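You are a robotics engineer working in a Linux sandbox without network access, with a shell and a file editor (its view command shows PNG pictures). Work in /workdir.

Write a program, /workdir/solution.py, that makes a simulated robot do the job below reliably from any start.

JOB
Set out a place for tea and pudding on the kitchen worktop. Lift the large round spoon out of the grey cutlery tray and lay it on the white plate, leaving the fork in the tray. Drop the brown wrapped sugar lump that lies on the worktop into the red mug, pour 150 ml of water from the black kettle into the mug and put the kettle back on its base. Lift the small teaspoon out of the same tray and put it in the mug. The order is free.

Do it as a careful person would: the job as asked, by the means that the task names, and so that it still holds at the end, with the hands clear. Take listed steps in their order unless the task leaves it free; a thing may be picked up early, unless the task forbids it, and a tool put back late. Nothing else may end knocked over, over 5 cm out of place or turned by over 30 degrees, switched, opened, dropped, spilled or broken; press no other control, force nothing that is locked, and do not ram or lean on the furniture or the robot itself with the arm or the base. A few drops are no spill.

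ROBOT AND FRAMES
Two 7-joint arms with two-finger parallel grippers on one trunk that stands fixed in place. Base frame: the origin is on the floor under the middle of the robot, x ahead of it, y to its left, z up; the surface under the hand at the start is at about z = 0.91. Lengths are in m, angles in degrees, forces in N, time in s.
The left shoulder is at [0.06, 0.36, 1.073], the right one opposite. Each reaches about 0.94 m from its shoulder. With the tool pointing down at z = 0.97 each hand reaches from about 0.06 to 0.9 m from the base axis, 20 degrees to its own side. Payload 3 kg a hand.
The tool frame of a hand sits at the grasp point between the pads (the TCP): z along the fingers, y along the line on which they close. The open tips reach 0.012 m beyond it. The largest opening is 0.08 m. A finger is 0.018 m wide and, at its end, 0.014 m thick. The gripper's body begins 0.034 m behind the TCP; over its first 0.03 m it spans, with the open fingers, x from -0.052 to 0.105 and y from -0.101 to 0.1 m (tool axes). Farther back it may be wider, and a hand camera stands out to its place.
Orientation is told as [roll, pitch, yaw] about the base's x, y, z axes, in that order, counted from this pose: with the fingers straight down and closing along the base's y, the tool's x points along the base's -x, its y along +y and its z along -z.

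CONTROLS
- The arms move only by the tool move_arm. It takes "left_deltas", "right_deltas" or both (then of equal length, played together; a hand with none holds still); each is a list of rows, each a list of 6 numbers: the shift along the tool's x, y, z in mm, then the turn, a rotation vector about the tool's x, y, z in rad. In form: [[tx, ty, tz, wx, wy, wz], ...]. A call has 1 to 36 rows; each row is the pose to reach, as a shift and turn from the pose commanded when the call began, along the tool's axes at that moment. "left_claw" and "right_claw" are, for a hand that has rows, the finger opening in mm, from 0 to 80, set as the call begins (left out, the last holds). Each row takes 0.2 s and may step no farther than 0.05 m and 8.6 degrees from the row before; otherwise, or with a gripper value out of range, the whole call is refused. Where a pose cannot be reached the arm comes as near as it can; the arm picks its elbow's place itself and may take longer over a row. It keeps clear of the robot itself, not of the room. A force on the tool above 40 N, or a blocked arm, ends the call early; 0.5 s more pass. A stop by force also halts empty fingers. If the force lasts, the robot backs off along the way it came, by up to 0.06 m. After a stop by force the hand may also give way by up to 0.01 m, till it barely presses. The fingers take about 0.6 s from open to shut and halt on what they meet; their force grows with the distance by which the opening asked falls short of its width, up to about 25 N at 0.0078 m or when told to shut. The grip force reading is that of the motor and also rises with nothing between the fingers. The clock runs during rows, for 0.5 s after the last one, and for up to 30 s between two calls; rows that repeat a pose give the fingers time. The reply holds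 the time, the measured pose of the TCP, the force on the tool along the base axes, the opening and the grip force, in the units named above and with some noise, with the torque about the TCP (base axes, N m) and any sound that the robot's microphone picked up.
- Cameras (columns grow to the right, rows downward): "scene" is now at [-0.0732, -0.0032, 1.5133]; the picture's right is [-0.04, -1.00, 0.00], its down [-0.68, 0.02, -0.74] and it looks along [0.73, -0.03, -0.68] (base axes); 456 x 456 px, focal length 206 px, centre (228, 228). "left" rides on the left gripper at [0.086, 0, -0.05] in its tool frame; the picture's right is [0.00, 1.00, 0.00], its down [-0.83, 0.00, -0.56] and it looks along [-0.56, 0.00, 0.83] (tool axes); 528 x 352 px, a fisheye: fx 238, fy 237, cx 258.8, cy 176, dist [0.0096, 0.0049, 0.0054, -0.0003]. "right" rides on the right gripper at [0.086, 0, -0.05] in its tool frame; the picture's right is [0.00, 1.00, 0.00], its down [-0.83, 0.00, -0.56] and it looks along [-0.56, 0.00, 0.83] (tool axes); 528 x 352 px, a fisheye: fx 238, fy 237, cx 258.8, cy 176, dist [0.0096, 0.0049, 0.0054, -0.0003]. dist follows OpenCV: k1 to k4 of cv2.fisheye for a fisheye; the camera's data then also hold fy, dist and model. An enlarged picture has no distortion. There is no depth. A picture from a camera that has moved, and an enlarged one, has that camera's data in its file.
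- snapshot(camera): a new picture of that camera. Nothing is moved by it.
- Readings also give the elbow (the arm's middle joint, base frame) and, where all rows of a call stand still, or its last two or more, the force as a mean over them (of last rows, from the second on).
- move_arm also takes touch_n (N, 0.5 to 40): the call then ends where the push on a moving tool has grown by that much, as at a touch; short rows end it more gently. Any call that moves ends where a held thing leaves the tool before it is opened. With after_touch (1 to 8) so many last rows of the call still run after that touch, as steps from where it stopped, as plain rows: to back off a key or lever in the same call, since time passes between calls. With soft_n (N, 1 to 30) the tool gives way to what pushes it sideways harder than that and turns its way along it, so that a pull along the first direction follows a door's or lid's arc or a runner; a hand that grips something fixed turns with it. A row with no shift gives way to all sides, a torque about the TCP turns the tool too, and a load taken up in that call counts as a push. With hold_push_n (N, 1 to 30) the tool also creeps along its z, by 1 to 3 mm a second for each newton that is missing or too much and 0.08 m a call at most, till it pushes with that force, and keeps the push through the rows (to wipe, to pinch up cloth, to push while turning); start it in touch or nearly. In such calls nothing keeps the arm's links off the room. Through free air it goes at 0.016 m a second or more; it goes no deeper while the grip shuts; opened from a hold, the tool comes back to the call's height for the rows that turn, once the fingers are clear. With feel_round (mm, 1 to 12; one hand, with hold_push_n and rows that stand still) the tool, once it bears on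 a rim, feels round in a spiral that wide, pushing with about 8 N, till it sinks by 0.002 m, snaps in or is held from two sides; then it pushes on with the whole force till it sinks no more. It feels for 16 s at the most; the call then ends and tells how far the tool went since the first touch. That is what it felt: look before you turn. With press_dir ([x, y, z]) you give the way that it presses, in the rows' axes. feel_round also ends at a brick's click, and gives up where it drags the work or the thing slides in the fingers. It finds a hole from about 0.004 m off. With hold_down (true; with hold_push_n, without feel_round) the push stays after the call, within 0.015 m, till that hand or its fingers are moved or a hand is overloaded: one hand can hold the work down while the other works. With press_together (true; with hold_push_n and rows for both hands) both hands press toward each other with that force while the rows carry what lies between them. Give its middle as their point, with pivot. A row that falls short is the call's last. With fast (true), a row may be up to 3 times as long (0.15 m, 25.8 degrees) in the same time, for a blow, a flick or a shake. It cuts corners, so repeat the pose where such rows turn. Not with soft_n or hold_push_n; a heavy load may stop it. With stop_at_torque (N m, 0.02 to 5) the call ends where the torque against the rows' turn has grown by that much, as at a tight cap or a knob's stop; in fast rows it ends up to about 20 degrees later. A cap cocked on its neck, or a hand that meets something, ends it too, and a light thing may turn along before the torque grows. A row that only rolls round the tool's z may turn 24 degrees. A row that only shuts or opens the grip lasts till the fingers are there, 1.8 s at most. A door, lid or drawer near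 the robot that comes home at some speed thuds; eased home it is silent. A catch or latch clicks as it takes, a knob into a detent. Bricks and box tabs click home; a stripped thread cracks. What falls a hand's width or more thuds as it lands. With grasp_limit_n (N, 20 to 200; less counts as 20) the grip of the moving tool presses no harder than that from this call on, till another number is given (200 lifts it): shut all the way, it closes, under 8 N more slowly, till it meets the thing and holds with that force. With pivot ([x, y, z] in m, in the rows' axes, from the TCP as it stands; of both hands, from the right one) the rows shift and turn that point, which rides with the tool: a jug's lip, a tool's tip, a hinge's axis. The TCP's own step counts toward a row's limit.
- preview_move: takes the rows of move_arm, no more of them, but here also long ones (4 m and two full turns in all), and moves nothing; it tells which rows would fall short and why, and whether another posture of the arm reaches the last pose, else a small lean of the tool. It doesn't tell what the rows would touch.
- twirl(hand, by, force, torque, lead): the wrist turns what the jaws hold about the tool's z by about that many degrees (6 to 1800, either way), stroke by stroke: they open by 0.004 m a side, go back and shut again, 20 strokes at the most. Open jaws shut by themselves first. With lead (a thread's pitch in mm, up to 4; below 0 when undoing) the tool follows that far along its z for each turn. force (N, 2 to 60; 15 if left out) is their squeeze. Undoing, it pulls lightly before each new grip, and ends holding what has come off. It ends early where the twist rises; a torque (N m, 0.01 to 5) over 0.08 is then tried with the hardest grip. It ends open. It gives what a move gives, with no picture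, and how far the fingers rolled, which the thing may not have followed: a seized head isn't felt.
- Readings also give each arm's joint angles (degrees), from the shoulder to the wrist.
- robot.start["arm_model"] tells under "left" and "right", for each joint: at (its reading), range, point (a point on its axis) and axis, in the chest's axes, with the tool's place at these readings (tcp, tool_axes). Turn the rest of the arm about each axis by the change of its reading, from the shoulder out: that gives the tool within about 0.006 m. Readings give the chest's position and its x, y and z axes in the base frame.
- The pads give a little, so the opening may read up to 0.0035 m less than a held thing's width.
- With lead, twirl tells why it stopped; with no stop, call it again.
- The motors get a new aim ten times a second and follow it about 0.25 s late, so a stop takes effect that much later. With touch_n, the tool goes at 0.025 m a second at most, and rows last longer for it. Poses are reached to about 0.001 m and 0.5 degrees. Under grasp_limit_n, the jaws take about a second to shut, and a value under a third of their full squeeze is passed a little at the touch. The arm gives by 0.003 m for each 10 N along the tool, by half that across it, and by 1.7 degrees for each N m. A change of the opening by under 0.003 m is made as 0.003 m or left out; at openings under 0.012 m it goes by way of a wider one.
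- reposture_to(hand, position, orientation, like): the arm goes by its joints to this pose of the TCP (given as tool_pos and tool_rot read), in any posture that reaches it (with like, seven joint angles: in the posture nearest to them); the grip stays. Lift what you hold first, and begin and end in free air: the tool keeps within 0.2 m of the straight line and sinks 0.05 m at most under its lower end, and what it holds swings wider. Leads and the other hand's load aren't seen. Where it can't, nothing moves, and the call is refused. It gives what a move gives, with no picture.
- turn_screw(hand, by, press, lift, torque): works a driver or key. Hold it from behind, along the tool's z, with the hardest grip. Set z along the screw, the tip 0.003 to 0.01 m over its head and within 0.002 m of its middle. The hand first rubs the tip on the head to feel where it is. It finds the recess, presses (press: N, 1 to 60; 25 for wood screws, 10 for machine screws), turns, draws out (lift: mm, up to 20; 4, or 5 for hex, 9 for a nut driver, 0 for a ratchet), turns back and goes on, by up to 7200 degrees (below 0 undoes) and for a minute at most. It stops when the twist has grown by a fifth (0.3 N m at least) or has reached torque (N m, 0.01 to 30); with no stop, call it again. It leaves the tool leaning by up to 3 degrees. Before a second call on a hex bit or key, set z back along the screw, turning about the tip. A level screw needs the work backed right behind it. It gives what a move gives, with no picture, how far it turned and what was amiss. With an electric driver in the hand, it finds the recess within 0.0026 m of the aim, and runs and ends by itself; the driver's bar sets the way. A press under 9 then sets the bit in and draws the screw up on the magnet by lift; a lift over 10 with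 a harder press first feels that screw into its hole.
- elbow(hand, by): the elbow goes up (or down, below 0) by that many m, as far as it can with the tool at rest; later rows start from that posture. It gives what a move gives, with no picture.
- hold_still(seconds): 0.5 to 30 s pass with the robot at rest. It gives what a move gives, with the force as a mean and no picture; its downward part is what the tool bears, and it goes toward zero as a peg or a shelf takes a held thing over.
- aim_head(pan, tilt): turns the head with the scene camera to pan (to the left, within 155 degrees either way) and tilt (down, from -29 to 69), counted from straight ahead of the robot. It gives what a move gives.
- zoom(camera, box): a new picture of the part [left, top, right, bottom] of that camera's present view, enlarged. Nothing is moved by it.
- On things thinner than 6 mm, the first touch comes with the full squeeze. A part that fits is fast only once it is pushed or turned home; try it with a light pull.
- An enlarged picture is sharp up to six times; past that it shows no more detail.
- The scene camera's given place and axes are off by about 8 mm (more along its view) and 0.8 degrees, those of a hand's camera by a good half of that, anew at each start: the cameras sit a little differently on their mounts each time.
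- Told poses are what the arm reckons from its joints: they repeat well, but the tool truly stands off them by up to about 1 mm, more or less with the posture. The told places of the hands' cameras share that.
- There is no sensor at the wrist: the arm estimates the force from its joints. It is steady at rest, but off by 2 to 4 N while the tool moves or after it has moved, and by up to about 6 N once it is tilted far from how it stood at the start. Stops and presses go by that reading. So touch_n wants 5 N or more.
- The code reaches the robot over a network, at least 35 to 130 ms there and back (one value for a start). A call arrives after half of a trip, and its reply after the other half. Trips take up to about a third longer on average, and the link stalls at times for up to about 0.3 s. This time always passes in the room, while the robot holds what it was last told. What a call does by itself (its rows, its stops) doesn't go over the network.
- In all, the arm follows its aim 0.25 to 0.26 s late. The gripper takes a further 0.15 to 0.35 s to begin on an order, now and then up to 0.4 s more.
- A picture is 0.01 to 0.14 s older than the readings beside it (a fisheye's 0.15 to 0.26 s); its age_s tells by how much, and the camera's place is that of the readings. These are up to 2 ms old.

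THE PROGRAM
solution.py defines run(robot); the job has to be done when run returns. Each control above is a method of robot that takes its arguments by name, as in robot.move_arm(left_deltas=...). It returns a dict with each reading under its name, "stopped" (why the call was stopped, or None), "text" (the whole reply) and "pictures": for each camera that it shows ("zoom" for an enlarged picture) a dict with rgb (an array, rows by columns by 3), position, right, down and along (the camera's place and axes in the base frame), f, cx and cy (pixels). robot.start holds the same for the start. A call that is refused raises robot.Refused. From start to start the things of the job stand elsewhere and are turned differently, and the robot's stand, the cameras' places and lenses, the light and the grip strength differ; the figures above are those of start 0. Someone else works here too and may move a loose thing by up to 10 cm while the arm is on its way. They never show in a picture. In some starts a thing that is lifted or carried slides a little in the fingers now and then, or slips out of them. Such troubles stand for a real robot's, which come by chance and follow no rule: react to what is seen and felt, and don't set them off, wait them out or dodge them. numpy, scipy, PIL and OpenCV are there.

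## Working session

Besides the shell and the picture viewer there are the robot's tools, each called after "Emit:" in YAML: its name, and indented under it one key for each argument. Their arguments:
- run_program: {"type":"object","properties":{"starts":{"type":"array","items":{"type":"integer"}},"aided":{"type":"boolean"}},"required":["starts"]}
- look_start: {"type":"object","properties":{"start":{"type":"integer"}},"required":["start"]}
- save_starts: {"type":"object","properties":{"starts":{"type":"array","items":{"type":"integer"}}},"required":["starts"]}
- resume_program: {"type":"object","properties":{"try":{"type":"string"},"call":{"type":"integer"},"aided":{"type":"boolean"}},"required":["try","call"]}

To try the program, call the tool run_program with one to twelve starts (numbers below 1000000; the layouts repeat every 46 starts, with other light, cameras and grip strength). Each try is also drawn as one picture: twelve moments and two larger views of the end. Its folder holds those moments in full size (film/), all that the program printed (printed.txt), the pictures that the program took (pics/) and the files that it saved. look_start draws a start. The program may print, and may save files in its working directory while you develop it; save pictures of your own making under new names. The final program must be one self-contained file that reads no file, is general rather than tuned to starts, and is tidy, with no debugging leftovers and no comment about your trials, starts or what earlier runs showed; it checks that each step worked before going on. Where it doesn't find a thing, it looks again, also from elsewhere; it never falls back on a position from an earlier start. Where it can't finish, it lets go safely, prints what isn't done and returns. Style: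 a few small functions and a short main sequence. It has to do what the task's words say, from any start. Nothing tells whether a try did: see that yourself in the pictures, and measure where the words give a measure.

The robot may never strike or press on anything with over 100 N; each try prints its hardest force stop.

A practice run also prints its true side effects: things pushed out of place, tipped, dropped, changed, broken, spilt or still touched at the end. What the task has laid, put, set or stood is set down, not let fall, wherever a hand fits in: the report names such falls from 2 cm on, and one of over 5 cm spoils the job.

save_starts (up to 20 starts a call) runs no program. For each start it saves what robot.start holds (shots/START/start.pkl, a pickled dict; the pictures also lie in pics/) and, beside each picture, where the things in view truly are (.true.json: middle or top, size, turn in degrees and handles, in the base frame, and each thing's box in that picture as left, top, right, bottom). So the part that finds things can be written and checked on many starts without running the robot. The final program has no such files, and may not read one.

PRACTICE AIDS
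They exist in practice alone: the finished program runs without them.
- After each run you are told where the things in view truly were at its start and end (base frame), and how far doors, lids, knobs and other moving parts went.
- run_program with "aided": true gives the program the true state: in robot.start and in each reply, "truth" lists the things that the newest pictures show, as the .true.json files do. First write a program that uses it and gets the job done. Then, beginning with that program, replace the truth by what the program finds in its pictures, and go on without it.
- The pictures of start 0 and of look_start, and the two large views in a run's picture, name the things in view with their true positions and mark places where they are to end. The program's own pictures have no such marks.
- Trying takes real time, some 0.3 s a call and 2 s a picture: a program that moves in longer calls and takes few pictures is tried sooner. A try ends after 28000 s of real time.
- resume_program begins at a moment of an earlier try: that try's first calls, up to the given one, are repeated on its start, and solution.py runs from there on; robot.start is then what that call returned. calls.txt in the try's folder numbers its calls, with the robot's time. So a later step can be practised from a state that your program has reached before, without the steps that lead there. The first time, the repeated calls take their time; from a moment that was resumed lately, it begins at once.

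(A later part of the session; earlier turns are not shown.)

View /workdir/mine/scenes0.png

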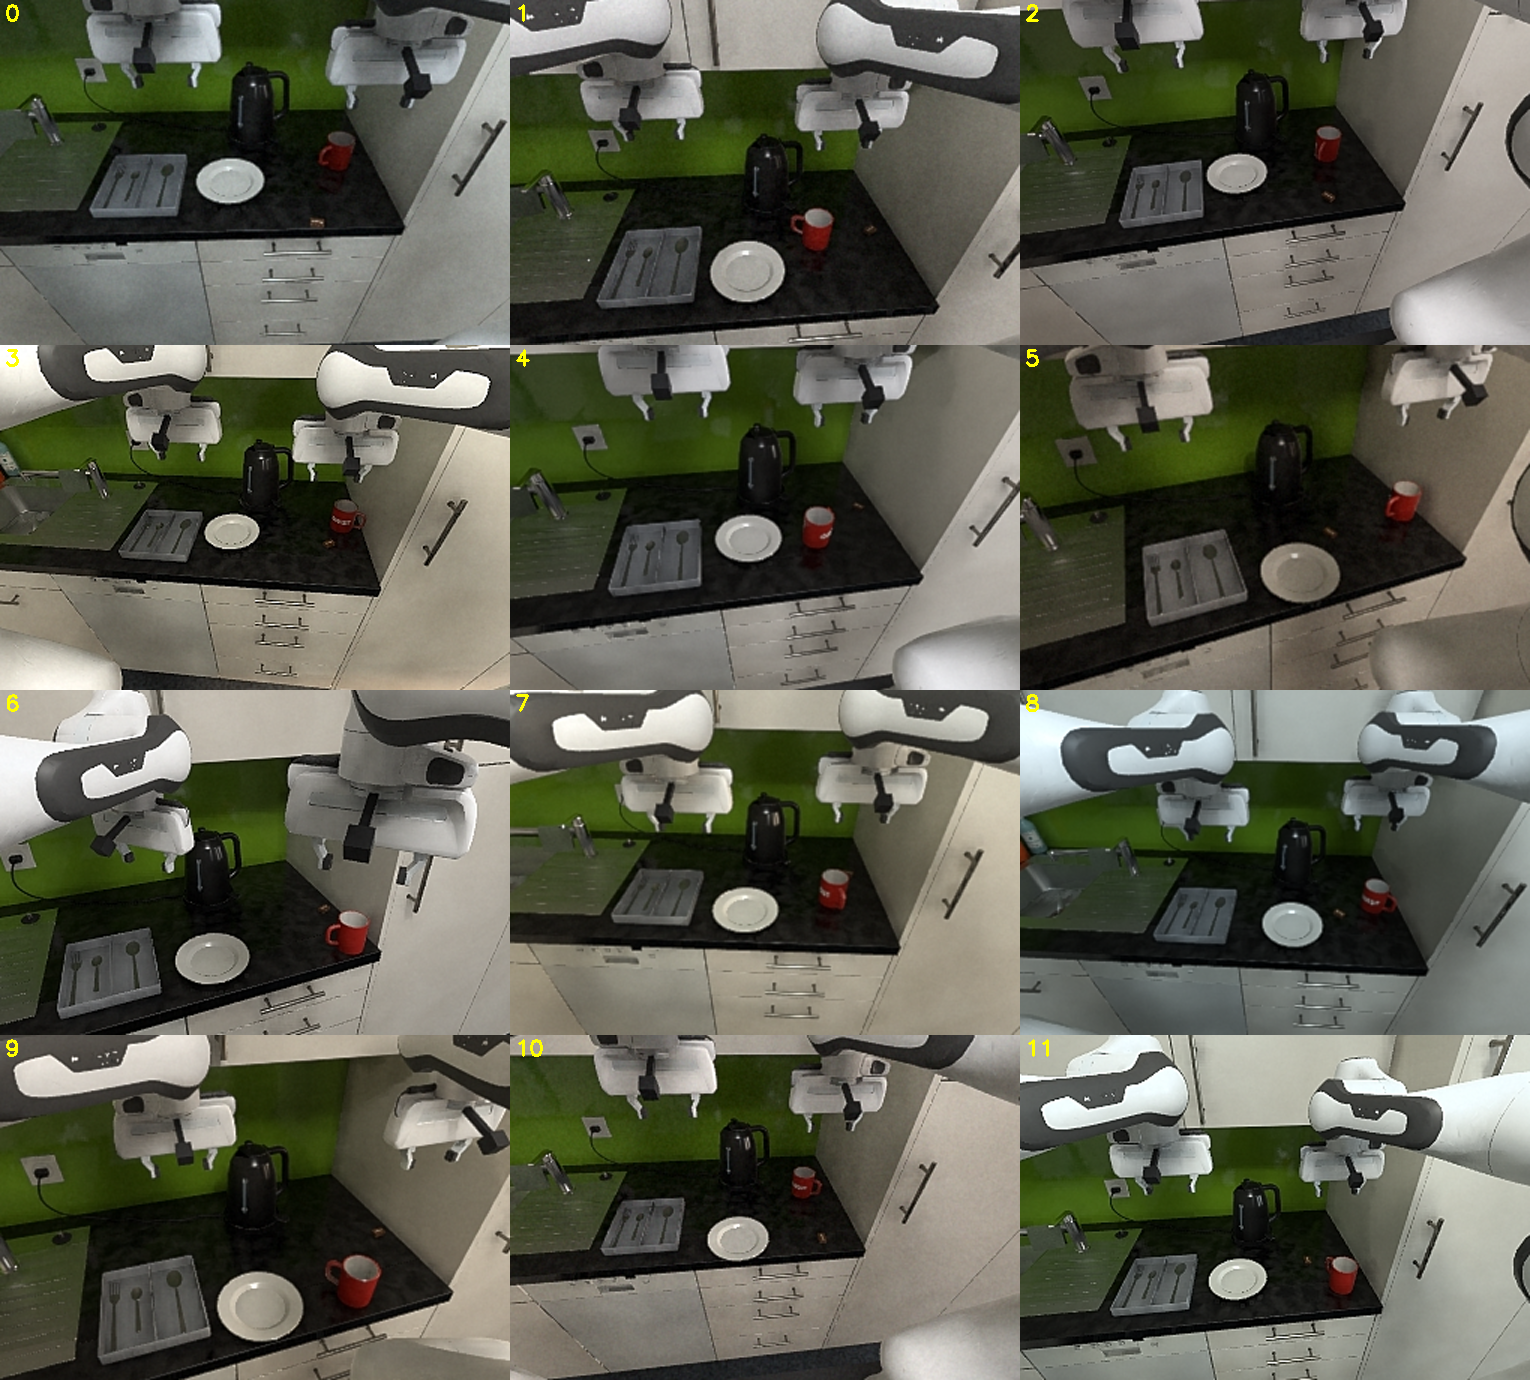

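```bash
cd /workdir && cat > layouts.py <<'E'
import json,pickle,glob,numpy as np
def truth(s):
    th={}
    for c in ['scene','left','right']:
        for t in json.load(open(f'shots/{s}/pics/000_{c}.true.json'))['things']:
            th[t['name']]=t
    return th
if __name__=='__main__':
  seen=set()
  for s in range(46):
    for n,t in truth(s).items():
        if n not in seen: seen.add(n); print(s,t)
  for s in range(46):
    th=truth(s); k=th['kettle']; a=np.radians(k['yaw']+78); R=np.array([[np.cos(a),np.sin(a)],[-np.sin(a),np.cos(a)]])
    o=np.array(k['centre'][:2])
    f=lambda p:R@(np.array(p[:2])-o)
    out=f'{s:2d} robot {f([0,0]).round(3)} {np.degrees(a):.0f} '
    for n in ['spoon tray','spoon','teaspoon','side plate','wrapped sugar lump','mug']:
        if n in th: out+=f"{n[:6]} {f(th[n]['centre']).round(3)} "
    d=pickle.load(open(f'shots/{s}/start.pkl','rb'))
    print(out, 'mugyaw',round(th['mug']['yaw']-np.degrees(a)),th['mug']['size'],th['kettle']['size'],d['pictures']['scene']['f'],d['pictures']['left']['f'])
E
python3 layouts.py
```

```text
0 {'name': 'spoon', 'centre': [0.6, 0.225, 0.917], 'size': [0.19, 0.034, 0.006], 'yaw': 0.0, 'tilt': 0, 'foot_top_z': [0.914, 0.92], 'box': [431, 138, 463, 205]}
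0 {'name': 'side plate', 'centre': [0.606, 0.036, 0.921], 'size': [0.19, 0.19, 0.022], 'yaw': 86.0, 'tilt': 0, 'foot_top_z': [0.91, 0.932], 'box': [346, 138, 423, 215]}
0 {'name': 'wrapped sugar lump', 'centre': [0.443, -0.183, 0.916], 'size': [0.034, 0.022, 0.012], 'yaw': 79.0, 'tilt': 0, 'foot_top_z': [0.91, 0.922], 'box': [279, 88, 304, 107]}
0 {'name': 'mug', 'centre': [0.684, -0.275, 0.956], 'size': [0.117, 0.078, 0.092], 'yaw': 120.0, 'tilt': 0, 'foot_top_z': [0.91, 1.002], 'handles': [[0.658, -0.231, 0.962]], 'box': [210, 197, 265, 254]}
0 {'name': 'kettle', 'centre': [0.866, -0.064, 1.03], 'size': [0.206, 0.148, 0.208], 'yaw': -78.0, 'tilt': 0, 'foot_top_z': [0.926, 1.134], 'handles': [[0.884, -0.149, 1.049]], 'box': [288, 236, 387, 335]}
0 {'name': 'teaspoon', 'centre': [0.6, 0.315, 0.917], 'size': [0.13, 0.023, 0.006], 'yaw': 0.0, 'tilt': 0, 'foot_top_z': [0.914, 0.92], 'box': [458, 152, 480, 194]}
0 {'name': 'spoon tray', 'centre': [0.6, 0.28, 0.925], 'size': [0.215, 0.23, 0.03], 'yaw': 90.0, 'tilt': 0, 'foot_top_z': [0.91, 0.94], 'box': [414, 125, 506, 218]}
1 {'name': 'kettle lid', 'centre': [0.711, -0.089, 1.136], 'handles': [[0.708, -0.076, 1.158]], 'moves': 'turns', 'axis': [0.98, 0.21, 0.0], 'pivot': [0.719, -0.129, 1.135], 'now': -0.0, 'shut_open': [0.0, 82.0], 'box': [304, 280, 354, 314]}
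1 {'name': 'kettle switch', 'centre': [0.63, -0.157, 0.948], 'handles': [[0.626, -0.16, 0.952]], 'moves': 'turns', 'axis': [0.67, -0.74, 0.0], 'pivot': [0.659, -0.131, 0.948], 'now': 0.0, 'shut_open': [0.0, 14.0], 'box': [278, 181, 300, 201]}
1 {'name': 'fork', 'centre': [0.45, 0.315, 0.917], 'size': [0.19, 0.022, 0.006], 'yaw': 0.0, 'tilt': 0, 'foot_top_z': [0.914, 0.92], 'box': [457, 67, 505, 155]}
8 {'name': 'kettle base', 'centre': [0.81, -0.035, 0.921], 'size': [0.172, 0.172, 0.023], 'yaw': -78.0, 'tilt': 0, 'foot_top_z': [0.91, 0.933], 'box': [314, 166, 392, 220]}
14 {'name': 'kettle cord', 'centre': [0.847, 0.234, 0.945], 'corners': [[0.857, 0.429, 1.032], [0.79, -0.05, 0.917], [0.79, -0.05, 0.917], [0.897, 0.422, 1.075]], 'top_z': 1.076, 'box': [358, 213, 487, 295]}
45 {'name': 'dishwasher rinse key', 'centre': [0.335, 0.44, 0.835], 'handles': [[0.333, 0.438, 0.835]], 'moves': 'slides', 'axis': [0.71, 0.71, 0.0], 'now': -0.0, 'shut_open': [0.0, 0.003], 'box': [448, 8, 461, 21]}
 0 robot [-0.866  0.064] 0 spoon  [-0.266  0.344] spoon [-0.266  0.289] teaspo [-0.266  0.379] side p [-0.26  0.1 ] wrappe [-0.423 -0.119] mug [-0.182 -0.211]  mugyaw 120 [0.117, 0.078, 0.092] [0.206, 0.148, 0.208] 205.8 238.0
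 1 robot [-0.716  0.114] 0 spoon  [-0.266  0.344] spoon [-0.266  0.289] teaspo [-0.266  0.379] side p [-0.306  0.104] wrappe [-0.182 -0.273] mug [-0.2  -0.08]  mugyaw 64 [0.117, 0.078, 0.092] [0.206, 0.148, 0.208] 189.3 238.0
 2 robot [-0.866  0.164] 0 spoon  [-0.266  0.344] spoon [-0.266  0.289] teaspo [-0.266  0.379] side p [-0.224  0.126] wrappe [-0.376 -0.127] mug [-0.188 -0.175]  mugyaw 142 [0.117, 0.078, 0.092] [0.206, 0.148, 0.208] 193.6 238.0
 3 robot [-0.866 -0.036] 0 spoon  [-0.266  0.344] spoon [-0.266  0.289] teaspo [-0.266  0.379] side p [-0.234  0.113] wrappe [-0.262 -0.218] mug [-0.169 -0.29 ]  mugyaw -117 [0.117, 0.078, 0.092] [0.206, 0.148, 0.208] 177.9 238.0
 4 robot [-0.766  0.164] 0 spoon  [-0.266  0.344] spoon [-0.266  0.289] teaspo [-0.266  0.379] side p [-0.236  0.097] wrappe [-0.135 -0.283] mug [-0.246 -0.112]  mugyaw -43 [0.117, 0.078, 0.092] [0.206, 0.148, 0.208] 189.0 238.0
 5 robot [-0.766  0.364] 0 spoon  [-0.266  0.344] spoon [-0.266  0.289] teaspo [-0.266  0.379] side p [-0.349  0.094] wrappe [-0.235 -0.045] mug [-0.224 -0.27 ]  mugyaw 106 [0.117, 0.078, 0.092] [0.206, 0.148, 0.208] 216.5 238.0
 6 robot [-0.966  0.164] 45 spoon  [-0.266  0.344] spoon [-0.266  0.288] teaspo [-0.266  0.379] side p [-0.317  0.097] wrappe [-0.21  -0.298] mug [-0.387 -0.254]  mugyaw 84 [0.117, 0.078, 0.092] [0.206, 0.148, 0.208] 229.7 238.0
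 7 robot [-0.916  0.014] 0 spoon  [-0.266  0.344] spoon [-0.266  0.289] teaspo [-0.266  0.379] side p [-0.321  0.079] wrappe [-0.109 -0.266] mug [-0.27  -0.189]  mugyaw -167 [0.117, 0.078, 0.092] [0.206, 0.148, 0.208] 201.0 238.0
 8 robot [-0.816  0.064] 0 spoon  [-0.266  0.344] spoon [-0.266  0.289] teaspo [-0.266  0.379] side p [-0.297  0.033] wrappe [-0.234 -0.129] mug [-0.197 -0.264]  mugyaw -137 [0.117, 0.078, 0.092] [0.206, 0.148, 0.208] 169.9 238.0
 9 robot [-0.716  0.314] 0 spoon  [-0.266  0.344] spoon [-0.266  0.289] teaspo [-0.266  0.379] side p [-0.343  0.115] wrappe [-0.192 -0.298] mug [-0.36  -0.095]  mugyaw 40 [0.117, 0.078, 0.092] [0.206, 0.148, 0.208] 218.6 238.0
10 robot [-0.866  0.064] 0 spoon [-0.266  0.289] teaspo [-0.266  0.379] side p [-0.359  0.05 ] wrappe [-0.379 -0.217] mug [-0.133 -0.222]  mugyaw -135 [0.117, 0.078, 0.092] [0.206, 0.148, 0.208] 175.9 238.0
11 robot [-0.866  0.064] 0 spoon  [-0.266  0.344] spoon [-0.266  0.289] teaspo [-0.266  0.379] side p [-0.279  0.089] wrappe [-0.207 -0.164] mug [-0.324 -0.236]  mugyaw 27 [0.117, 0.078, 0.092] [0.206, 0.148, 0.208] 177.0 238.0
12 robot [-0.666  0.164] 0 spoon  [-0.266  0.344] spoon [-0.266  0.289] teaspo [-0.266  0.379] side p [-0.355  0.075] wrappe [-0.295 -0.284] mug [-0.248 -0.109]  mugyaw 32 [0.117, 0.078, 0.092] [0.206, 0.148, 0.208] 176.0 238.0
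13 robot [-0.766  0.264] 0 spoon  [-0.266  0.344] spoon [-0.266  0.289] teaspo [-0.266  0.379] side p [-0.253  0.106] wrappe [-0.318 -0.225] mug [-0.354 -0.112]  mugyaw 87 [0.117, 0.078, 0.092] [0.206, 0.148, 0.208] 175.4 238.0
14 robot [-0.766  0.164] 0 spoon  [-0.266  0.344] spoon [-0.266  0.289] teaspo [-0.266  0.379] side p [-0.306  0.104] wrappe [-0.235 -0.083] mug [-0.381 -0.083]  mugyaw -12 [0.117, 0.078, 0.092] [0.206, 0.148, 0.208] 198.7 238.0
15 robot [-0.816  0.114] 0 spoon  [-0.266  0.344] spoon [-0.266  0.289] teaspo [-0.266  0.379] side p [-0.341  0.111] wrappe [-0.234 -0.226] mug [-0.202 -0.07 ]  mugyaw -146 [0.117, 0.078, 0.092] [0.206, 0.148, 0.208] 193.9 238.0
16 robot [-0.866 -0.036] 0 spoon [-0.266  0.289] teaspo [-0.266  0.379] side p [-0.264  0.113] wrappe [-0.267 -0.325] mug [-0.192 -0.152]  mugyaw 70 [0.117, 0.078, 0.092] [0.206, 0.148, 0.208] 225.2 238.0
17 robot [-0.766  0.264] 0 spoon  [-0.266  0.344] spoon [-0.266  0.289] teaspo [-0.266  0.379] side p [-0.266  0.076] wrappe [-0.137 -0.228] mug [-0.31  -0.306]  mugyaw 179 [0.117, 0.078, 0.092] [0.206, 0.148, 0.208] 170.1 238.0
18 robot [-0.866  0.064] 0 spoon  [-0.266  0.344] spoon [-0.266  0.289] teaspo [-0.266  0.379] side p [-0.234  0.105] wrappe [-0.195 -0.244] mug [-0.324 -0.111]  mugyaw -7 [0.117, 0.078, 0.092] [0.206, 0.148, 0.208] 204.2 238.0
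19 robot [-0.866  0.064] 0 spoon  [-0.266  0.344] spoon [-0.266  0.289] teaspo [-0.266  0.379] side p [-0.265  0.105] wrappe [-0.122 -0.259] mug [-0.194 -0.161]  mugyaw -171 [0.117, 0.078, 0.092] [0.206, 0.148, 0.208] 170.3 238.0
20 robot [-0.866  0.014] 0 spoon  [-0.266  0.344] spoon [-0.266  0.289] teaspo [-0.266  0.379] side p [-0.278  0.101] wrappe [-0.42  -0.304] mug [-0.248 -0.251]  mugyaw -179 [0.117, 0.078, 0.092] [0.206, 0.148, 0.208] 191.8 238.0
21 robot [-0.716  0.114] 0 spoon  [-0.266  0.344] spoon [-0.266  0.289] teaspo [-0.266  0.379] side p [-0.315  0.1  ] wrappe [-0.102 -0.193] mug [-0.343 -0.112]  mugyaw -176 [0.117, 0.078, 0.092] [0.206, 0.148, 0.208] 196.3 238.0
22 robot [-0.816  0.114] 0 spoon  [-0.266  0.344] spoon [-0.266  0.289] teaspo [-0.266  0.379] side p [-0.265  0.094] wrappe [-0.174 -0.115] mug [-0.382 -0.229]  mugyaw 106 [0.117, 0.078, 0.092] [0.206, 0.148, 0.208] 217.2 238.0
23 robot [-0.916  0.014] 0 spoon  [-0.266  0.344] spoon [-0.266  0.289] teaspo [-0.266  0.379] side p [-0.231  0.037] wrappe [-0.4   -0.076] mug [-0.295 -0.268]  mugyaw -98 [0.117, 0.078, 0.092] [0.206, 0.148, 0.208] 172.4 238.0
24 robot [-0.816  0.114] 0 spoon  [-0.266  0.344] spoon [-0.266  0.289] teaspo [-0.266  0.379] side p [-0.306  0.104] wrappe [-0.169 -0.205] mug [-0.317 -0.068]  mugyaw -25 [0.117, 0.078, 0.092] [0.206, 0.148, 0.208] 225.4 238.0
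25 robot [-0.866 -0.036] 0 spoon  [-0.266  0.344] spoon [-0.266  0.289] teaspo [-0.266  0.379] side p [-0.306  0.104] wrappe [-0.214 -0.035] mug [-0.129 -0.253]  mugyaw 138 [0.117, 0.078, 0.092] [0.206, 0.148, 0.208] 172.6 238.0
26 robot [-0.866  0.064] 0 spoon  [-0.266  0.344] spoon [-0.266  0.289] teaspo [-0.266  0.379] side p [-0.354  0.099] wrappe [-0.357 -0.225] mug [-0.231 -0.079]  mugyaw -114 [0.117, 0.078, 0.092] [0.206, 0.148, 0.208] 236.1 238.0
27 robot [-0.716  0.114] 0 spoon  [-0.266  0.344] spoon [-0.266  0.289] teaspo [-0.266  0.379] side p [-0.281  0.114] wrappe [-0.219 -0.171] mug [-0.246 -0.058]  mugyaw -1 [0.117, 0.078, 0.092] [0.206, 0.148, 0.208] 181.8 238.0
28 robot [-0.866  0.064] 0 spoon  [-0.266  0.344] spoon [-0.266  0.289] teaspo [-0.266  0.379] side p [-0.306  0.104] wrappe [-0.236 -0.194] mug [-0.209 -0.09 ]  mugyaw -152 [0.117, 0.078, 0.092] [0.206, 0.148, 0.208] 220.3 238.0
29 robot [-0.816  0.114] 0 spoon  [-0.266  0.344] spoon [-0.266  0.289] teaspo [-0.266  0.379] side p [-0.335  0.091] wrappe [-0.291 -0.286] mug [-0.338 -0.12 ]  mugyaw -27 [0.117, 0.078, 0.092] [0.206, 0.148, 0.208] 172.9 238.0
30 robot [-0.866 -0.036] 0 spoon  [-0.266  0.344] spoon [-0.266  0.289] teaspo [-0.266  0.379] side p [-0.296  0.11 ] wrappe [-0.088 -0.231] mug [-0.372 -0.289]  mugyaw 132 [0.117, 0.078, 0.092] [0.206, 0.148, 0.208] 187.2 238.0
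31 robot [-0.666  0.264] 0 spoon  [-0.266  0.344] spoon [-0.266  0.289] teaspo [-0.266  0.379] side p [-0.295  0.05 ] wrappe [-0.123 -0.148] mug [-0.179 -0.289]  mugyaw 21 [0.117, 0.078, 0.092] [0.206, 0.148, 0.208] 206.1 238.0
32 robot [-0.816  0.114] 0 spoon  [-0.266  0.344] spoon [-0.266  0.289] teaspo [-0.266  0.379] side p [-0.327  0.077] wrappe [-0.257 -0.259] mug [-0.36  -0.232]  mugyaw -159 [0.117, 0.078, 0.092] [0.206, 0.148, 0.208] 227.1 238.0
33 robot [-0.816  0.114] 0 spoon  [-0.266  0.344] spoon [-0.266  0.289] teaspo [-0.266  0.379] side p [-0.242  0.083] wrappe [-0.388 -0.148] mug [-0.159 -0.209]  mugyaw -100 [0.117, 0.078, 0.092] [0.206, 0.148, 0.208] 189.6 238.0
34 robot [-0.866  0.014] 0 spoon  [-0.266  0.344] spoon [-0.266  0.289] teaspo [-0.266  0.379] side p [-0.293  0.081] wrappe [-0.381 -0.174] mug [-0.233 -0.126]  mugyaw -132 [0.117, 0.078, 0.092] [0.206, 0.148, 0.208] 204.5 238.0
35 robot [-0.866  0.064] 0 spoon  [-0.266  0.344] spoon [-0.266  0.289] teaspo [-0.266  0.379] side p [-0.236  0.103] wrappe [-0.165 -0.238] mug [-0.265 -0.281]  mugyaw -75 [0.117, 0.078, 0.092] [0.206, 0.148, 0.208] 215.8 238.0
36 robot [-0.816  0.314] 0 spoon  [-0.266  0.344] spoon [-0.266  0.289] teaspo [-0.266  0.379] side p [-0.288  0.067] wrappe [-0.309 -0.168] mug [-0.251 -0.308]  mugyaw -172 [0.117, 0.078, 0.092] [0.206, 0.148, 0.208] 199.0 238.0
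37 robot [-0.866  0.014] 0 spoon  [-0.266  0.344] spoon [-0.266  0.289] teaspo [-0.266  0.379] side p [-0.259  0.105] wrappe [-0.376 -0.057] mug [-0.248 -0.087]  mugyaw -114 [0.117, 0.078, 0.092] [0.206, 0.148, 0.208] 176.7 238.0
38 robot [-0.816  0.114] 0 spoon  [-0.266  0.344] spoon [-0.266  0.289] teaspo [-0.266  0.379] side p [-0.28   0.093] wrappe [-0.231 -0.265] mug [-0.209 -0.108]  mugyaw 57 [0.117, 0.078, 0.092] [0.206, 0.148, 0.208] 217.8 238.0
39 robot [-0.866  0.064] 0 spoon  [-0.266  0.344] spoon [-0.266  0.289] teaspo [-0.266  0.379] side p [-0.309  0.086] wrappe [-0.406 -0.199] mug [-0.2   -0.123]  mugyaw -153 [0.117, 0.078, 0.092] [0.206, 0.148, 0.208] 201.2 238.0
40 robot [-0.716  0.114] 0 spoon  [-0.266  0.344] spoon [-0.266  0.289] teaspo [-0.266  0.379] side p [-0.306  0.104] wrappe [-0.205 -0.199] mug [-0.216 -0.076]  mugyaw 52 [0.117, 0.078, 0.092] [0.206, 0.148, 0.208] 203.0 238.0
41 robot [-0.866  0.014] 0 spoon  [-0.266  0.344] spoon [-0.266  0.289] teaspo [-0.266  0.379] side p [-0.306  0.104] wrappe [-0.397 -0.193] mug [-0.215 -0.098]  mugyaw -36 [0.117, 0.078, 0.092] [0.206, 0.148, 0.208] 205.0 238.0
42 robot [-0.716  0.214] 0 spoon  [-0.266  0.344] spoon [-0.266  0.289] teaspo [-0.266  0.379] side p [-0.264  0.058] wrappe [-0.11  -0.183] mug [-0.296 -0.3  ]  mugyaw -168 [0.117, 0.078, 0.092] [0.206, 0.148, 0.208] 215.5 238.0
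43 robot [-0.866  0.014] 0 spoon [-0.266  0.289] teaspo [-0.266  0.379] side p [-0.334  0.072] wrappe [-0.334 -0.261] mug [-0.22  -0.168]  mugyaw 17 [0.117, 0.078, 0.092] [0.206, 0.148, 0.208] 177.3 238.0
44 robot [-0.866  0.014] 0 spoon  [-0.266  0.344] spoon [-0.266  0.289] teaspo [-0.266  0.379] side p [-0.278  0.074] wrappe [-0.14  -0.303] mug [-0.225 -0.111]  mugyaw 124 [0.117, 0.078, 0.092] [0.206, 0.148, 0.208] 183.0 238.0
45 robot [-0.966  0.363] 45 spoon  [-0.266  0.344] spoon [-0.266  0.288] teaspo [-0.267  0.378] side p [-0.309  0.045] wrappe [-0.227 -0.203] mug [-0.333 -0.289]  mugyaw 66 [0.117, 0.078, 0.092] [0.206, 0.148, 0.208] 172.2 238.0
```

```bash
cd /workdir && python3 -c "
import pickle
for s in range(46):
    d=pickle.load(open(f'shots/{s}/start.pkl','rb'))
    print(s,d['left_tool_pos'],d['left_tool_rot'],d['right_tool_pos'],d['right_tool_rot'],d['head pan, tilt'],d['chest position'],d['pictures']['scene']['position'],d['pictures']['scene']['rgb'].shape,d['pictures']['left']['rgb'].shape)
"
```

```text
0 [0.4664, 0.1327, 1.278] [-0.2, 0.1, -0.1] [0.4231, -0.2382, 1.2562] [0.1, 0.0, -0.1] [-2.0, 42.7] [0.0001, -0.0, 1.073] [-0.0732 -0.0032  1.5133] (456, 456, 3) (352, 528, 3)
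1 [0.4577, 0.1588, 1.2895] [-0.1, 0.1, 0.1] [0.435, -0.2135, 1.2664] [0.0, 0.0, 0.0] [-4.1, 36.3] [0.0001, -0.0001, 1.073] [-0.0684 -0.0068  1.5237] (456, 456, 3) (352, 528, 3)
2 [0.476, 0.0932, 1.3333] [0.0, 0.0, 0.0] [0.5212, -0.2945, 1.3048] [0.2, 0.1, 0.2] [-9.7, 43.9] [-0.0, -0.0001, 1.0731] [-0.0755 -0.0152  1.5113] (456, 456, 3) (352, 528, 3)
3 [0.5046, 0.2326, 1.2561] [0.0, -0.1, 0.0] [0.4688, -0.1249, 1.2353] [0.0, 0.0, 0.0] [5.8, 40.6] [-0.0, 0.0001, 1.0729] [-0.0719  0.0093  1.5166] (456, 456, 3) (352, 528, 3)
4 [0.4817, 0.0595, 1.3086] [0.0, 0.0, 0.0] [0.4626, -0.2565, 1.2858] [0.0, 0.0, 0.0] [-7.7, 43.4] [0.0, 0.0, 1.0731] [-0.0746 -0.0121  1.5122] (456, 456, 3) (352, 528, 3)
5 [0.485, -0.0143, 1.276] [0.1, 0.0, 0.0] [0.4311, -0.5173, 1.2701] [0.0, 0.1, 0.0] [-18.8, 42.0] [0.0001, -0.0, 1.073] [-0.0775 -0.0295  1.5144] (456, 456, 3) (352, 528, 3)
6 [0.3832, 0.4625, 1.2459] [0.0, 0.0, 0.0] [0.3292, 0.0666, 1.3404] [0.0, 0.0, 0.0] [25.0, 29.5] [-0.0002, -0.0001, 1.073] [-0.0735  0.0421  1.5352] (456, 456, 3) (352, 528, 3)
7 [0.4838, 0.1776, 1.2466] [0.0, 0.0, 0.0] [0.5182, -0.1909, 1.2602] [-0.1, 0.1, -0.1] [1.9, 37.0] [-0.0001, -0.0001, 1.0732] [-0.0688  0.0032  1.5225] (456, 456, 3) (352, 528, 3)
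8 [0.4944, 0.1879, 1.2413] [0.0, 0.1, 0.0] [0.5811, -0.2421, 1.2397] [0.0, 0.0, 0.0] [2.3, 35.7] [0.0, -0.0001, 1.0728] [-0.0679  0.0038  1.5246] (456, 456, 3) (352, 528, 3)
9 [0.4788, -0.0785, 1.2339] [0.0, 0.0, 0.0] [0.3334, -0.4951, 1.2571] [0.0, 0.0, 0.0] [-16.9, 38.2] [-0.0, 0.0001, 1.0731] [-0.0736 -0.0275  1.5206] (456, 456, 3) (352, 528, 3)
10 [0.4726, 0.1098, 1.3274] [0.0, 0.0, 0.0] [0.5039, -0.2431, 1.2753] [0.0, 0.0, 0.0] [-6.4, 42.6] [-0.0, 0.0, 1.0732] [-0.0737 -0.0101  1.5134] (456, 456, 3) (352, 528, 3)
11 [0.5063, 0.1544, 1.2926] [0.0, 0.0, 0.0] [0.5261, -0.2524, 1.2538] [0.0, 0.0, 0.0] [-6.2, 32.5] [-0.0002, -0.0002, 1.0728] [-0.0664 -0.0105  1.5301] (456, 456, 3) (352, 528, 3)
12 [0.4101, 0.0169, 1.3287] [0.0, 0.0, 0.0] [0.3483, -0.3384, 1.3327] [0.0, 0.0, 0.1] [-6.9, 43.0] [-0.0, -0.0, 1.0731] [-0.0741 -0.0109  1.5128] (456, 456, 3) (352, 528, 3)
13 [0.4103, -0.0076, 1.3432] [0.0, 0.0, 0.0] [0.3495, -0.4211, 1.316] [0.1, 0.1, -0.2] [-15.0, 34.6] [0.0001, 0.0001, 1.0729] [-0.0704 -0.0251  1.5265] (456, 456, 3) (352, 528, 3)
14 [0.5317, 0.151, 1.2438] [0.0, 0.0, 0.0] [0.4255, -0.3267, 1.3003] [0.0, 0.0, 0.0] [0.5, 45.7] [0.0001, -0.0001, 1.073] [-7.5900e-02  7.0000e-04  1.5085e+00] (456, 456, 3) (352, 528, 3)
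15 [0.4743, 0.1036, 1.3055] [0.0, 0.0, 0.0] [0.4236, -0.2378, 1.3096] [0.0, 0.0, 0.0] [4.5, 35.5] [-0.0003, 0.0, 1.0728] [-0.068   0.0076  1.5249] (456, 456, 3) (352, 528, 3)
16 [0.479, 0.2364, 1.3383] [0.0, -0.1, 0.0] [0.3638, -0.1915, 1.2387] [0.1, 0.3, -0.1] [1.8, 28.0] [0.0001, -0.0001, 1.0732] [-0.0636  0.0031  1.5379] (456, 456, 3) (352, 528, 3)
17 [0.4107, -0.0126, 1.3252] [0.1, 0.1, 0.1] [0.3054, -0.3779, 1.3301] [0.0, -0.1, -0.1] [-21.0, 47.6] [0.0001, 0.0, 1.073] [-0.0836 -0.0309  1.5056] (456, 456, 3) (352, 528, 3)
18 [0.5195, 0.1596, 1.2495] [0.0, 0.1, 0.0] [0.5266, -0.2543, 1.2657] [0.0, 0.0, 0.0] [-0.1, 43.0] [0.0003, -0.0, 1.0731] [-7.3500e-02 -1.0000e-04  1.5127e+00] (456, 456, 3) (352, 528, 3)
19 [0.4612, 0.1511, 1.2801] [0.0, 0.0, 0.1] [0.6079, -0.2556, 1.259] [0.0, 0.0, 0.0] [-3.4, 37.0] [0.0001, -0.0001, 1.0729] [-0.0689 -0.0057  1.5226] (456, 456, 3) (352, 528, 3)
20 [0.6148, 0.1836, 1.26] [0.0, 0.0, 0.0] [0.4371, -0.2101, 1.2852] [0.0, 0.0, 0.0] [-3.9, 33.5] [-0.0, -0.0001, 1.073] [-0.0666 -0.0066  1.5285] (456, 456, 3) (352, 528, 3)
21 [0.4038, 0.072, 1.308] [0.0, 0.0, 0.0] [0.413, -0.2551, 1.3105] [0.0, 0.0, 0.0] [0.4, 43.7] [-0.0001, -0.0002, 1.0731] [-7.4000e-02  7.0000e-04  1.5117e+00] (456, 456, 3) (352, 528, 3)
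22 [0.4706, 0.1182, 1.302] [0.0, 0.0, 0.0] [0.415, -0.2499, 1.2674] [0.0, 0.1, 0.1] [-10.1, 33.8] [0.0001, -0.0001, 1.0729] [-0.0682 -0.0171  1.5278] (456, 456, 3) (352, 528, 3)
23 [0.461, 0.1494, 1.2591] [0.0, 0.1, 0.0] [0.591, -0.1876, 1.2929] [0.0, 0.0, -0.1] [5.1, 27.1] [-0.0002, 0.0, 1.073] [-0.0636  0.009   1.5394] (456, 456, 3) (352, 528, 3)
24 [0.4917, 0.1753, 1.2514] [0.0, 0.0, 0.0] [0.4636, -0.2578, 1.3105] [0.0, 0.1, 0.1] [2.8, 40.8] [0.0002, -0.0001, 1.0731] [-0.0717  0.0045  1.5163] (456, 456, 3) (352, 528, 3)
25 [0.5585, 0.2877, 1.2714] [0.1, 0.1, 0.0] [0.5927, -0.1564, 1.2425] [0.0, 0.0, 0.0] [7.5, 43.9] [-0.0, -0.0001, 1.0729] [-0.075   0.0117  1.5114] (456, 456, 3) (352, 528, 3)
26 [0.4996, 0.2178, 1.3373] [0.0, 0.1, 0.0] [0.5259, -0.2847, 1.2527] [0.0, 0.0, 0.0] [1.4, 32.4] [0.0001, 0.0001, 1.0731] [-0.0658  0.0025  1.5302] (456, 456, 3) (352, 528, 3)
27 [0.4493, 0.1826, 1.2813] [0.0, 0.0, 0.0] [0.4084, -0.2619, 1.2589] [0.0, 0.1, -0.1] [-4.3, 32.4] [0.0, 0.0001, 1.073] [-0.066  -0.0074  1.5302] (456, 456, 3) (352, 528, 3)
28 [0.4879, 0.2289, 1.2996] [0.0, 0.1, 0.0] [0.4555, -0.1667, 1.3341] [0.0, 0.0, 0.1] [8.3, 43.5] [-0.0, 0.0002, 1.0731] [-0.0748  0.013   1.512 ] (456, 456, 3) (352, 528, 3)
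29 [0.4938, 0.1576, 1.275] [0.0, 0.0, 0.0] [0.4869, -0.3365, 1.2527] [0.0, 0.1, 0.0] [-11.8, 44.4] [0.0001, -0.0, 1.073] [-0.0766 -0.0181  1.5105] (456, 456, 3) (352, 528, 3)
30 [0.5767, 0.3331, 1.2407] [0.0, 0.0, 0.0] [0.5179, -0.141, 1.3319] [0.0, 0.0, 0.1] [2.6, 39.8] [-0.0, 0.0, 1.073] [-0.0709  0.0042  1.5178] (456, 456, 3) (352, 528, 3)
31 [0.4105, 0.004, 1.3428] [0.0, 0.0, 0.0] [0.3151, -0.4345, 1.3173] [0.1, -0.1, -0.1] [-19.8, 40.2] [-0.0, -0.0002, 1.0729] [-0.0766 -0.0315  1.5172] (456, 456, 3) (352, 528, 3)
32 [0.4719, 0.1124, 1.3246] [0.0, 0.0, 0.0] [0.4651, -0.3201, 1.2621] [0.0, 0.1, 0.0] [-9.6, 45.6] [0.0002, 0.0, 1.0729] [-0.0771 -0.0148  1.5087] (456, 456, 3) (352, 528, 3)
33 [0.4776, 0.091, 1.2896] [-0.1, 0.0, 0.2] [0.5281, -0.3036, 1.2765] [0.0, 0.0, 0.0] [-9.8, 45.3] [0.0001, -0.0, 1.073] [-0.0769 -0.015   1.5091] (456, 456, 3) (352, 528, 3)
34 [0.6269, 0.2828, 1.2505] [0.0, 0.0, 0.0] [0.5079, -0.1385, 1.3271] [-0.1, 0.1, 0.1] [5.4, 32.0] [0.0, 0.0001, 1.073] [-0.066   0.0092  1.531 ] (456, 456, 3) (352, 528, 3)
35 [0.5102, 0.1309, 1.314] [0.0, 0.0, 0.0] [0.5311, -0.243, 1.2708] [0.0, 0.0, 0.0] [-2.0, 39.7] [-0.0, -0.0002, 1.0729] [-0.0708 -0.0033  1.5181] (456, 456, 3) (352, 528, 3)
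36 [0.4082, -0.0416, 1.3307] [0.0, 0.0, 0.0] [0.4579, -0.4524, 1.2341] [0.0, 0.0, 0.0] [-20.5, 44.5] [0.0002, 0.0, 1.0732] [-0.079  -0.0318  1.5089] (456, 456, 3) (352, 528, 3)
37 [0.4648, 0.2248, 1.2521] [0.0, 0.0, 0.0] [0.5498, -0.1805, 1.3403] [0.0, 0.0, 0.0] [12.0, 39.2] [-0.0001, -0.0, 1.0731] [-0.0724  0.0194  1.5189] (456, 456, 3) (352, 528, 3)
38 [0.4923, 0.1537, 1.3195] [0.0, 0.0, -0.1] [0.4863, -0.326, 1.2779] [0.0, 0.0, 0.0] [-2.8, 32.6] [-0.0, 0.0001, 1.073] [-0.066  -0.0048  1.5298] (456, 456, 3) (352, 528, 3)
39 [0.4625, 0.1471, 1.2922] [0.0, 0.0, 0.0] [0.4218, -0.2391, 1.2661] [0.1, 0.0, 0.0] [3.1, 38.7] [-0.0001, 0.0, 1.073] [-0.0701  0.0051  1.5198] (456, 456, 3) (352, 528, 3)
40 [0.401, 0.087, 1.3401] [0.0, 0.0, 0.0] [0.4342, -0.2164, 1.2648] [0.0, 0.0, 0.0] [-3.7, 38.8] [0.0002, -0.0001, 1.0728] [-0.0702 -0.0062  1.5195] (456, 456, 3) (352, 528, 3)
41 [0.5111, 0.2931, 1.2991] [0.0, 0.0, 0.0] [0.5741, -0.2233, 1.234] [0.0, 0.0, 0.0] [1.9, 44.9] [0.0001, -0.0, 1.073] [-0.0752  0.0029  1.5098] (456, 456, 3) (352, 528, 3)
42 [0.4092, 0.0375, 1.3429] [0.0, 0.0, 0.0] [0.3766, -0.3049, 1.3093] [-0.1, -0.1, 0.1] [-17.1, 46.3] [0.0001, 0.0001, 1.073] [-0.0803 -0.0256  1.5077] (456, 456, 3) (352, 528, 3)
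43 [0.4541, 0.1704, 1.3179] [0.0, 0.0, 0.0] [0.4636, -0.1426, 1.2527] [0.0, 0.0, 0.0] [-1.8, 39.7] [0.0001, -0.0, 1.073] [-0.0708 -0.0029  1.5181] (456, 456, 3) (352, 528, 3)
44 [0.4884, 0.277, 1.2697] [0.0, -0.1, -0.2] [0.5182, -0.2264, 1.3017] [-0.1, 0.2, 0.1] [5.8, 30.1] [0.0001, 0.0, 1.073] [-0.0651  0.01    1.5343] (456, 456, 3) (352, 528, 3)
45 [0.4609, 0.4229, 1.26] [0.0, 0.0, 0.0] [0.5281, -0.0065, 1.2723] [0.0, 0.0, -0.1] [19.1, 32.8] [0.0, 0.0, 1.0731] [-0.0713  0.032   1.5296] (456, 456, 3) (352, 528, 3)
```

```bash
cd /workdir && cat > solution.py <<'E'
import numpy as np, pickle
def run(robot):
    print(robot.start.keys())
    T={t['name']:t for t in robot.start['truth']} if isinstance(robot.start['truth'],list) else robot.start['truth']
    print(T)
    p=robot.start['pictures']['scene']
    def proj(X):
        d=np.array(X)-p['position']; z=d@p['along']
        return p['cx']+p['f']*(d@p['right'])/z, p['cy']+p['f']*(d@p['down'])/z
    for n,h in [('kettle',38),('mug',30),('spoon',45),('side plate',38),('wrapped sugar lump',20)]:
        u,v=proj(T[n]['centre'])
        r=robot.zoom(camera='scene',box=[int(u-h),int(v-h),int(u+h),int(v+h)])
        print({k:(v if k!='rgb' else v.shape) for k,v in r['pictures']['zoom'].items()})
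        print(r['text'])
    r=robot.zoom(camera='scene',box=[100,120,360,380])
    r=robot.zoom(camera='left',box=[100,50,400,350])
    print({k:(v if k!='rgb' else v.shape) for k,v in r['pictures']['zoom'].items()})
    r=robot.move_arm(left_deltas=[[0,0,10,0,0,0]])
    print(r['text'], r['pictures'].keys())
    r=robot.preview_move(right_deltas=[[-600,0,10,0,0,0]])
    print(r)
    r=robot.hold_still(seconds=1)
    print(r)
    print([a for a in dir(robot)])
E
```

```text
(no output)
```

Emit:
run_program:
  starts: [1]
  aided: true

```text
start 1: the program ran to its end; ended at 3 s after 10 calls; force stops 0; side effects: none; picture: runs/005_start1/film.png
truly, at the start (base frame, m): spoon middle [0.45, 0.175, 0.917], turned 0.0 degrees; side plate middle [0.41, -0.01, 0.921], turned 0.0 degrees; wrapped sugar lump middle [0.534, -0.387, 0.916], turned 120.0 degrees; mug middle [0.516, -0.194, 0.956], turned 64.0 degrees; kettle middle [0.716, -0.114, 1.03], turned -78.0 degrees; teaspoon middle [0.45, 0.265, 0.917], turned 0.0 degrees; kettle lid middle [0.711, -0.089, 1.136], turned to -0.0 degrees (shut 0.0, open 82.0); kettle switch middle [0.63, -0.157, 0.948], turned to 0.0 degrees (shut 0.0, open 14.0); spoon tray middle [0.45, 0.23, 0.925], turned 90.0 degrees; fork middle [0.45, 0.315, 0.917], turned 0.0 degrees
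truly, at the end (base frame, m): spoon middle [0.45, 0.175, 0.917], turned 0.0 degrees; side plate middle [0.41, -0.01, 0.921], turned 0.0 degrees; wrapped sugar lump middle [0.534, -0.387, 0.916], turned 120.0 degrees; mug middle [0.516, -0.194, 0.956], turned 64.0 degrees; kettle middle [0.716, -0.114, 1.03], turned -78.0 degrees; teaspoon middle [0.45, 0.265, 0.917], turned 0.0 degrees; kettle lid middle [0.711, -0.089, 1.136], turned to -0.0 degrees (shut 0.0, open 82.0); spoon tray middle [0.45, 0.23, 0.925], turned 90.0 degrees; kettle switch middle [0.63, -0.157, 0.948], turned to 0.0 degrees (shut 0.0, open 14.0); fork middle [0.45, 0.315, 0.917], turned 0.0 degrees
truly, parts that move: kettle lid turns from 0 (shut) to 82 (open) degrees: -0 at the start, -0 to -0 on the way, -0 at the end; kettle switch turns from 0 (shut) to 14 (open) degrees: 0 at the start, 0 to 0 on the way, 0 at the end
tact_force': [-0.2, 0.2, -0.1], 'right_mean force': [-0.19, 0.23, -0.08], 'right_wrist_torque': [-0.01, -0.01, -0.01], 'right_width': 0.08, 'right_gripper_force': 0.1, 'right_joint angles': [10.6, -27.3, 7.9, 117.1, 3.7, 89.9, 17.7], 'right_elbow': [-0.013, -0.362, 1.3912], 'chest position': [0.0001, -0.0001, 1.073], 'chest axes': [[1.0, 0.0, 0.0], [0.0, 1.0, 0.0], [0.0, 0.0, 1.0]], 'head pan, tilt': [-4.1, 36.3], 'truth': [{'name': 'spoon', 'centre': [0.45, 0.175, 0.917], 'size': [0.19, 0.034, 0.006], 'yaw': 0.0, 'tilt': 0, 'foot_top_z': [0.914, 0.92]}, {'name': 'side plate', 'centre': [0.41, -0.01, 0.921], 'size': [0.19, 0.19, 0.022], 'yaw': 0.0, 'tilt': 0, 'foot_top_z': [0.91, 0.932]}, {'name': 'wrapped sugar lump', 'centre': [0.534, -0.387, 0.916], 'size': [0.034, 0.022, 0.012], 'yaw': 120.0, 'tilt': 0, 'foot_top_z': [0.91, 0.922]}, {'name': 'mug', 'centre': [0.516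, -0.194, 0.956], 'size': [0.117, 0.078, 0.092], 'yaw': 64.0, 'tilt': 0, 'foot_top_z': [0.91, 1.002], 'handles': [[0.538, -0.148, 0.962]]}, {'name': 'kettle', 'centre': [0.716, -0.114, 1.03], 'size': [0.206, 0.148, 0.208], 'yaw': -78.0, 'tilt': 0, 'foot_top_z': [0.926, 1.134], 'handles': [[0.734, -0.199, 1.049]]}, {'name': 'teaspoon', 'centre': [0.45, 0.265, 0.917], 'size': [0.13, 0.023, 0.006], 'yaw': 0.0, 'tilt': 0, 'foot_top_z': [0.914, 0.92]}, {'name': 'kettle lid', 'centre': [0.711, -0.089, 1.136], 'handles': [[0.708, -0.076, 1.158]], 'moves': 'turns', 'axis': [0.98, 0.21, 0.0], 'pivot': [0.719, -0.129, 1.135], 'now': -0.0, 'shut_open': [0.0, 82.0]}, {'name': 'spoon tray', 'centre': [0.45, 0.23, 0.925], 'size': [0.215, 0.23, 0.03], 'yaw': 90.0, 'tilt': 0, 'foot_top_z': [0.91, 0.94]}, {'name': 'kettle switch', 'centre': [0.63, -0.157, 0.948], 'handles': [[0.626, -0.16, 0.952]], 'moves': 'turns', 'axis': [0.67, -0.74, 0.0], 'pivot': [0.659, -0.131, 0.948], 'now': 0.0, 'shut_open': [0.0, 14.0]}, {'name': 'fork', 'centre': [0.45, 0.315, 0.917], 'size': [0.19, 0.022, 0.006], 'yaw': 0.0, 'tilt': 0, 'foot_top_z': [0.914, 0.92]}], 'pictures': {}}
['Refused', '__class__', '__delattr__', '__dict__', '__dir__', '__doc__', '__eq__', '__firstlineno__', '__format__', '__ge__', '__getattr__', '__getattribute__', '__getstate__', '__gt__', '__hash__', '__init__', '__init_subclass__', '__le__', '__lt__', '__module__', '__ne__', '__new__', '__reduce__', '__reduce_ex__', '__repr__', '__setattr__', '__sizeof__', '__static_attributes__', '__str__', '__subclasshook__', '__weakref__', '_answer', '_n', 'start']
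```

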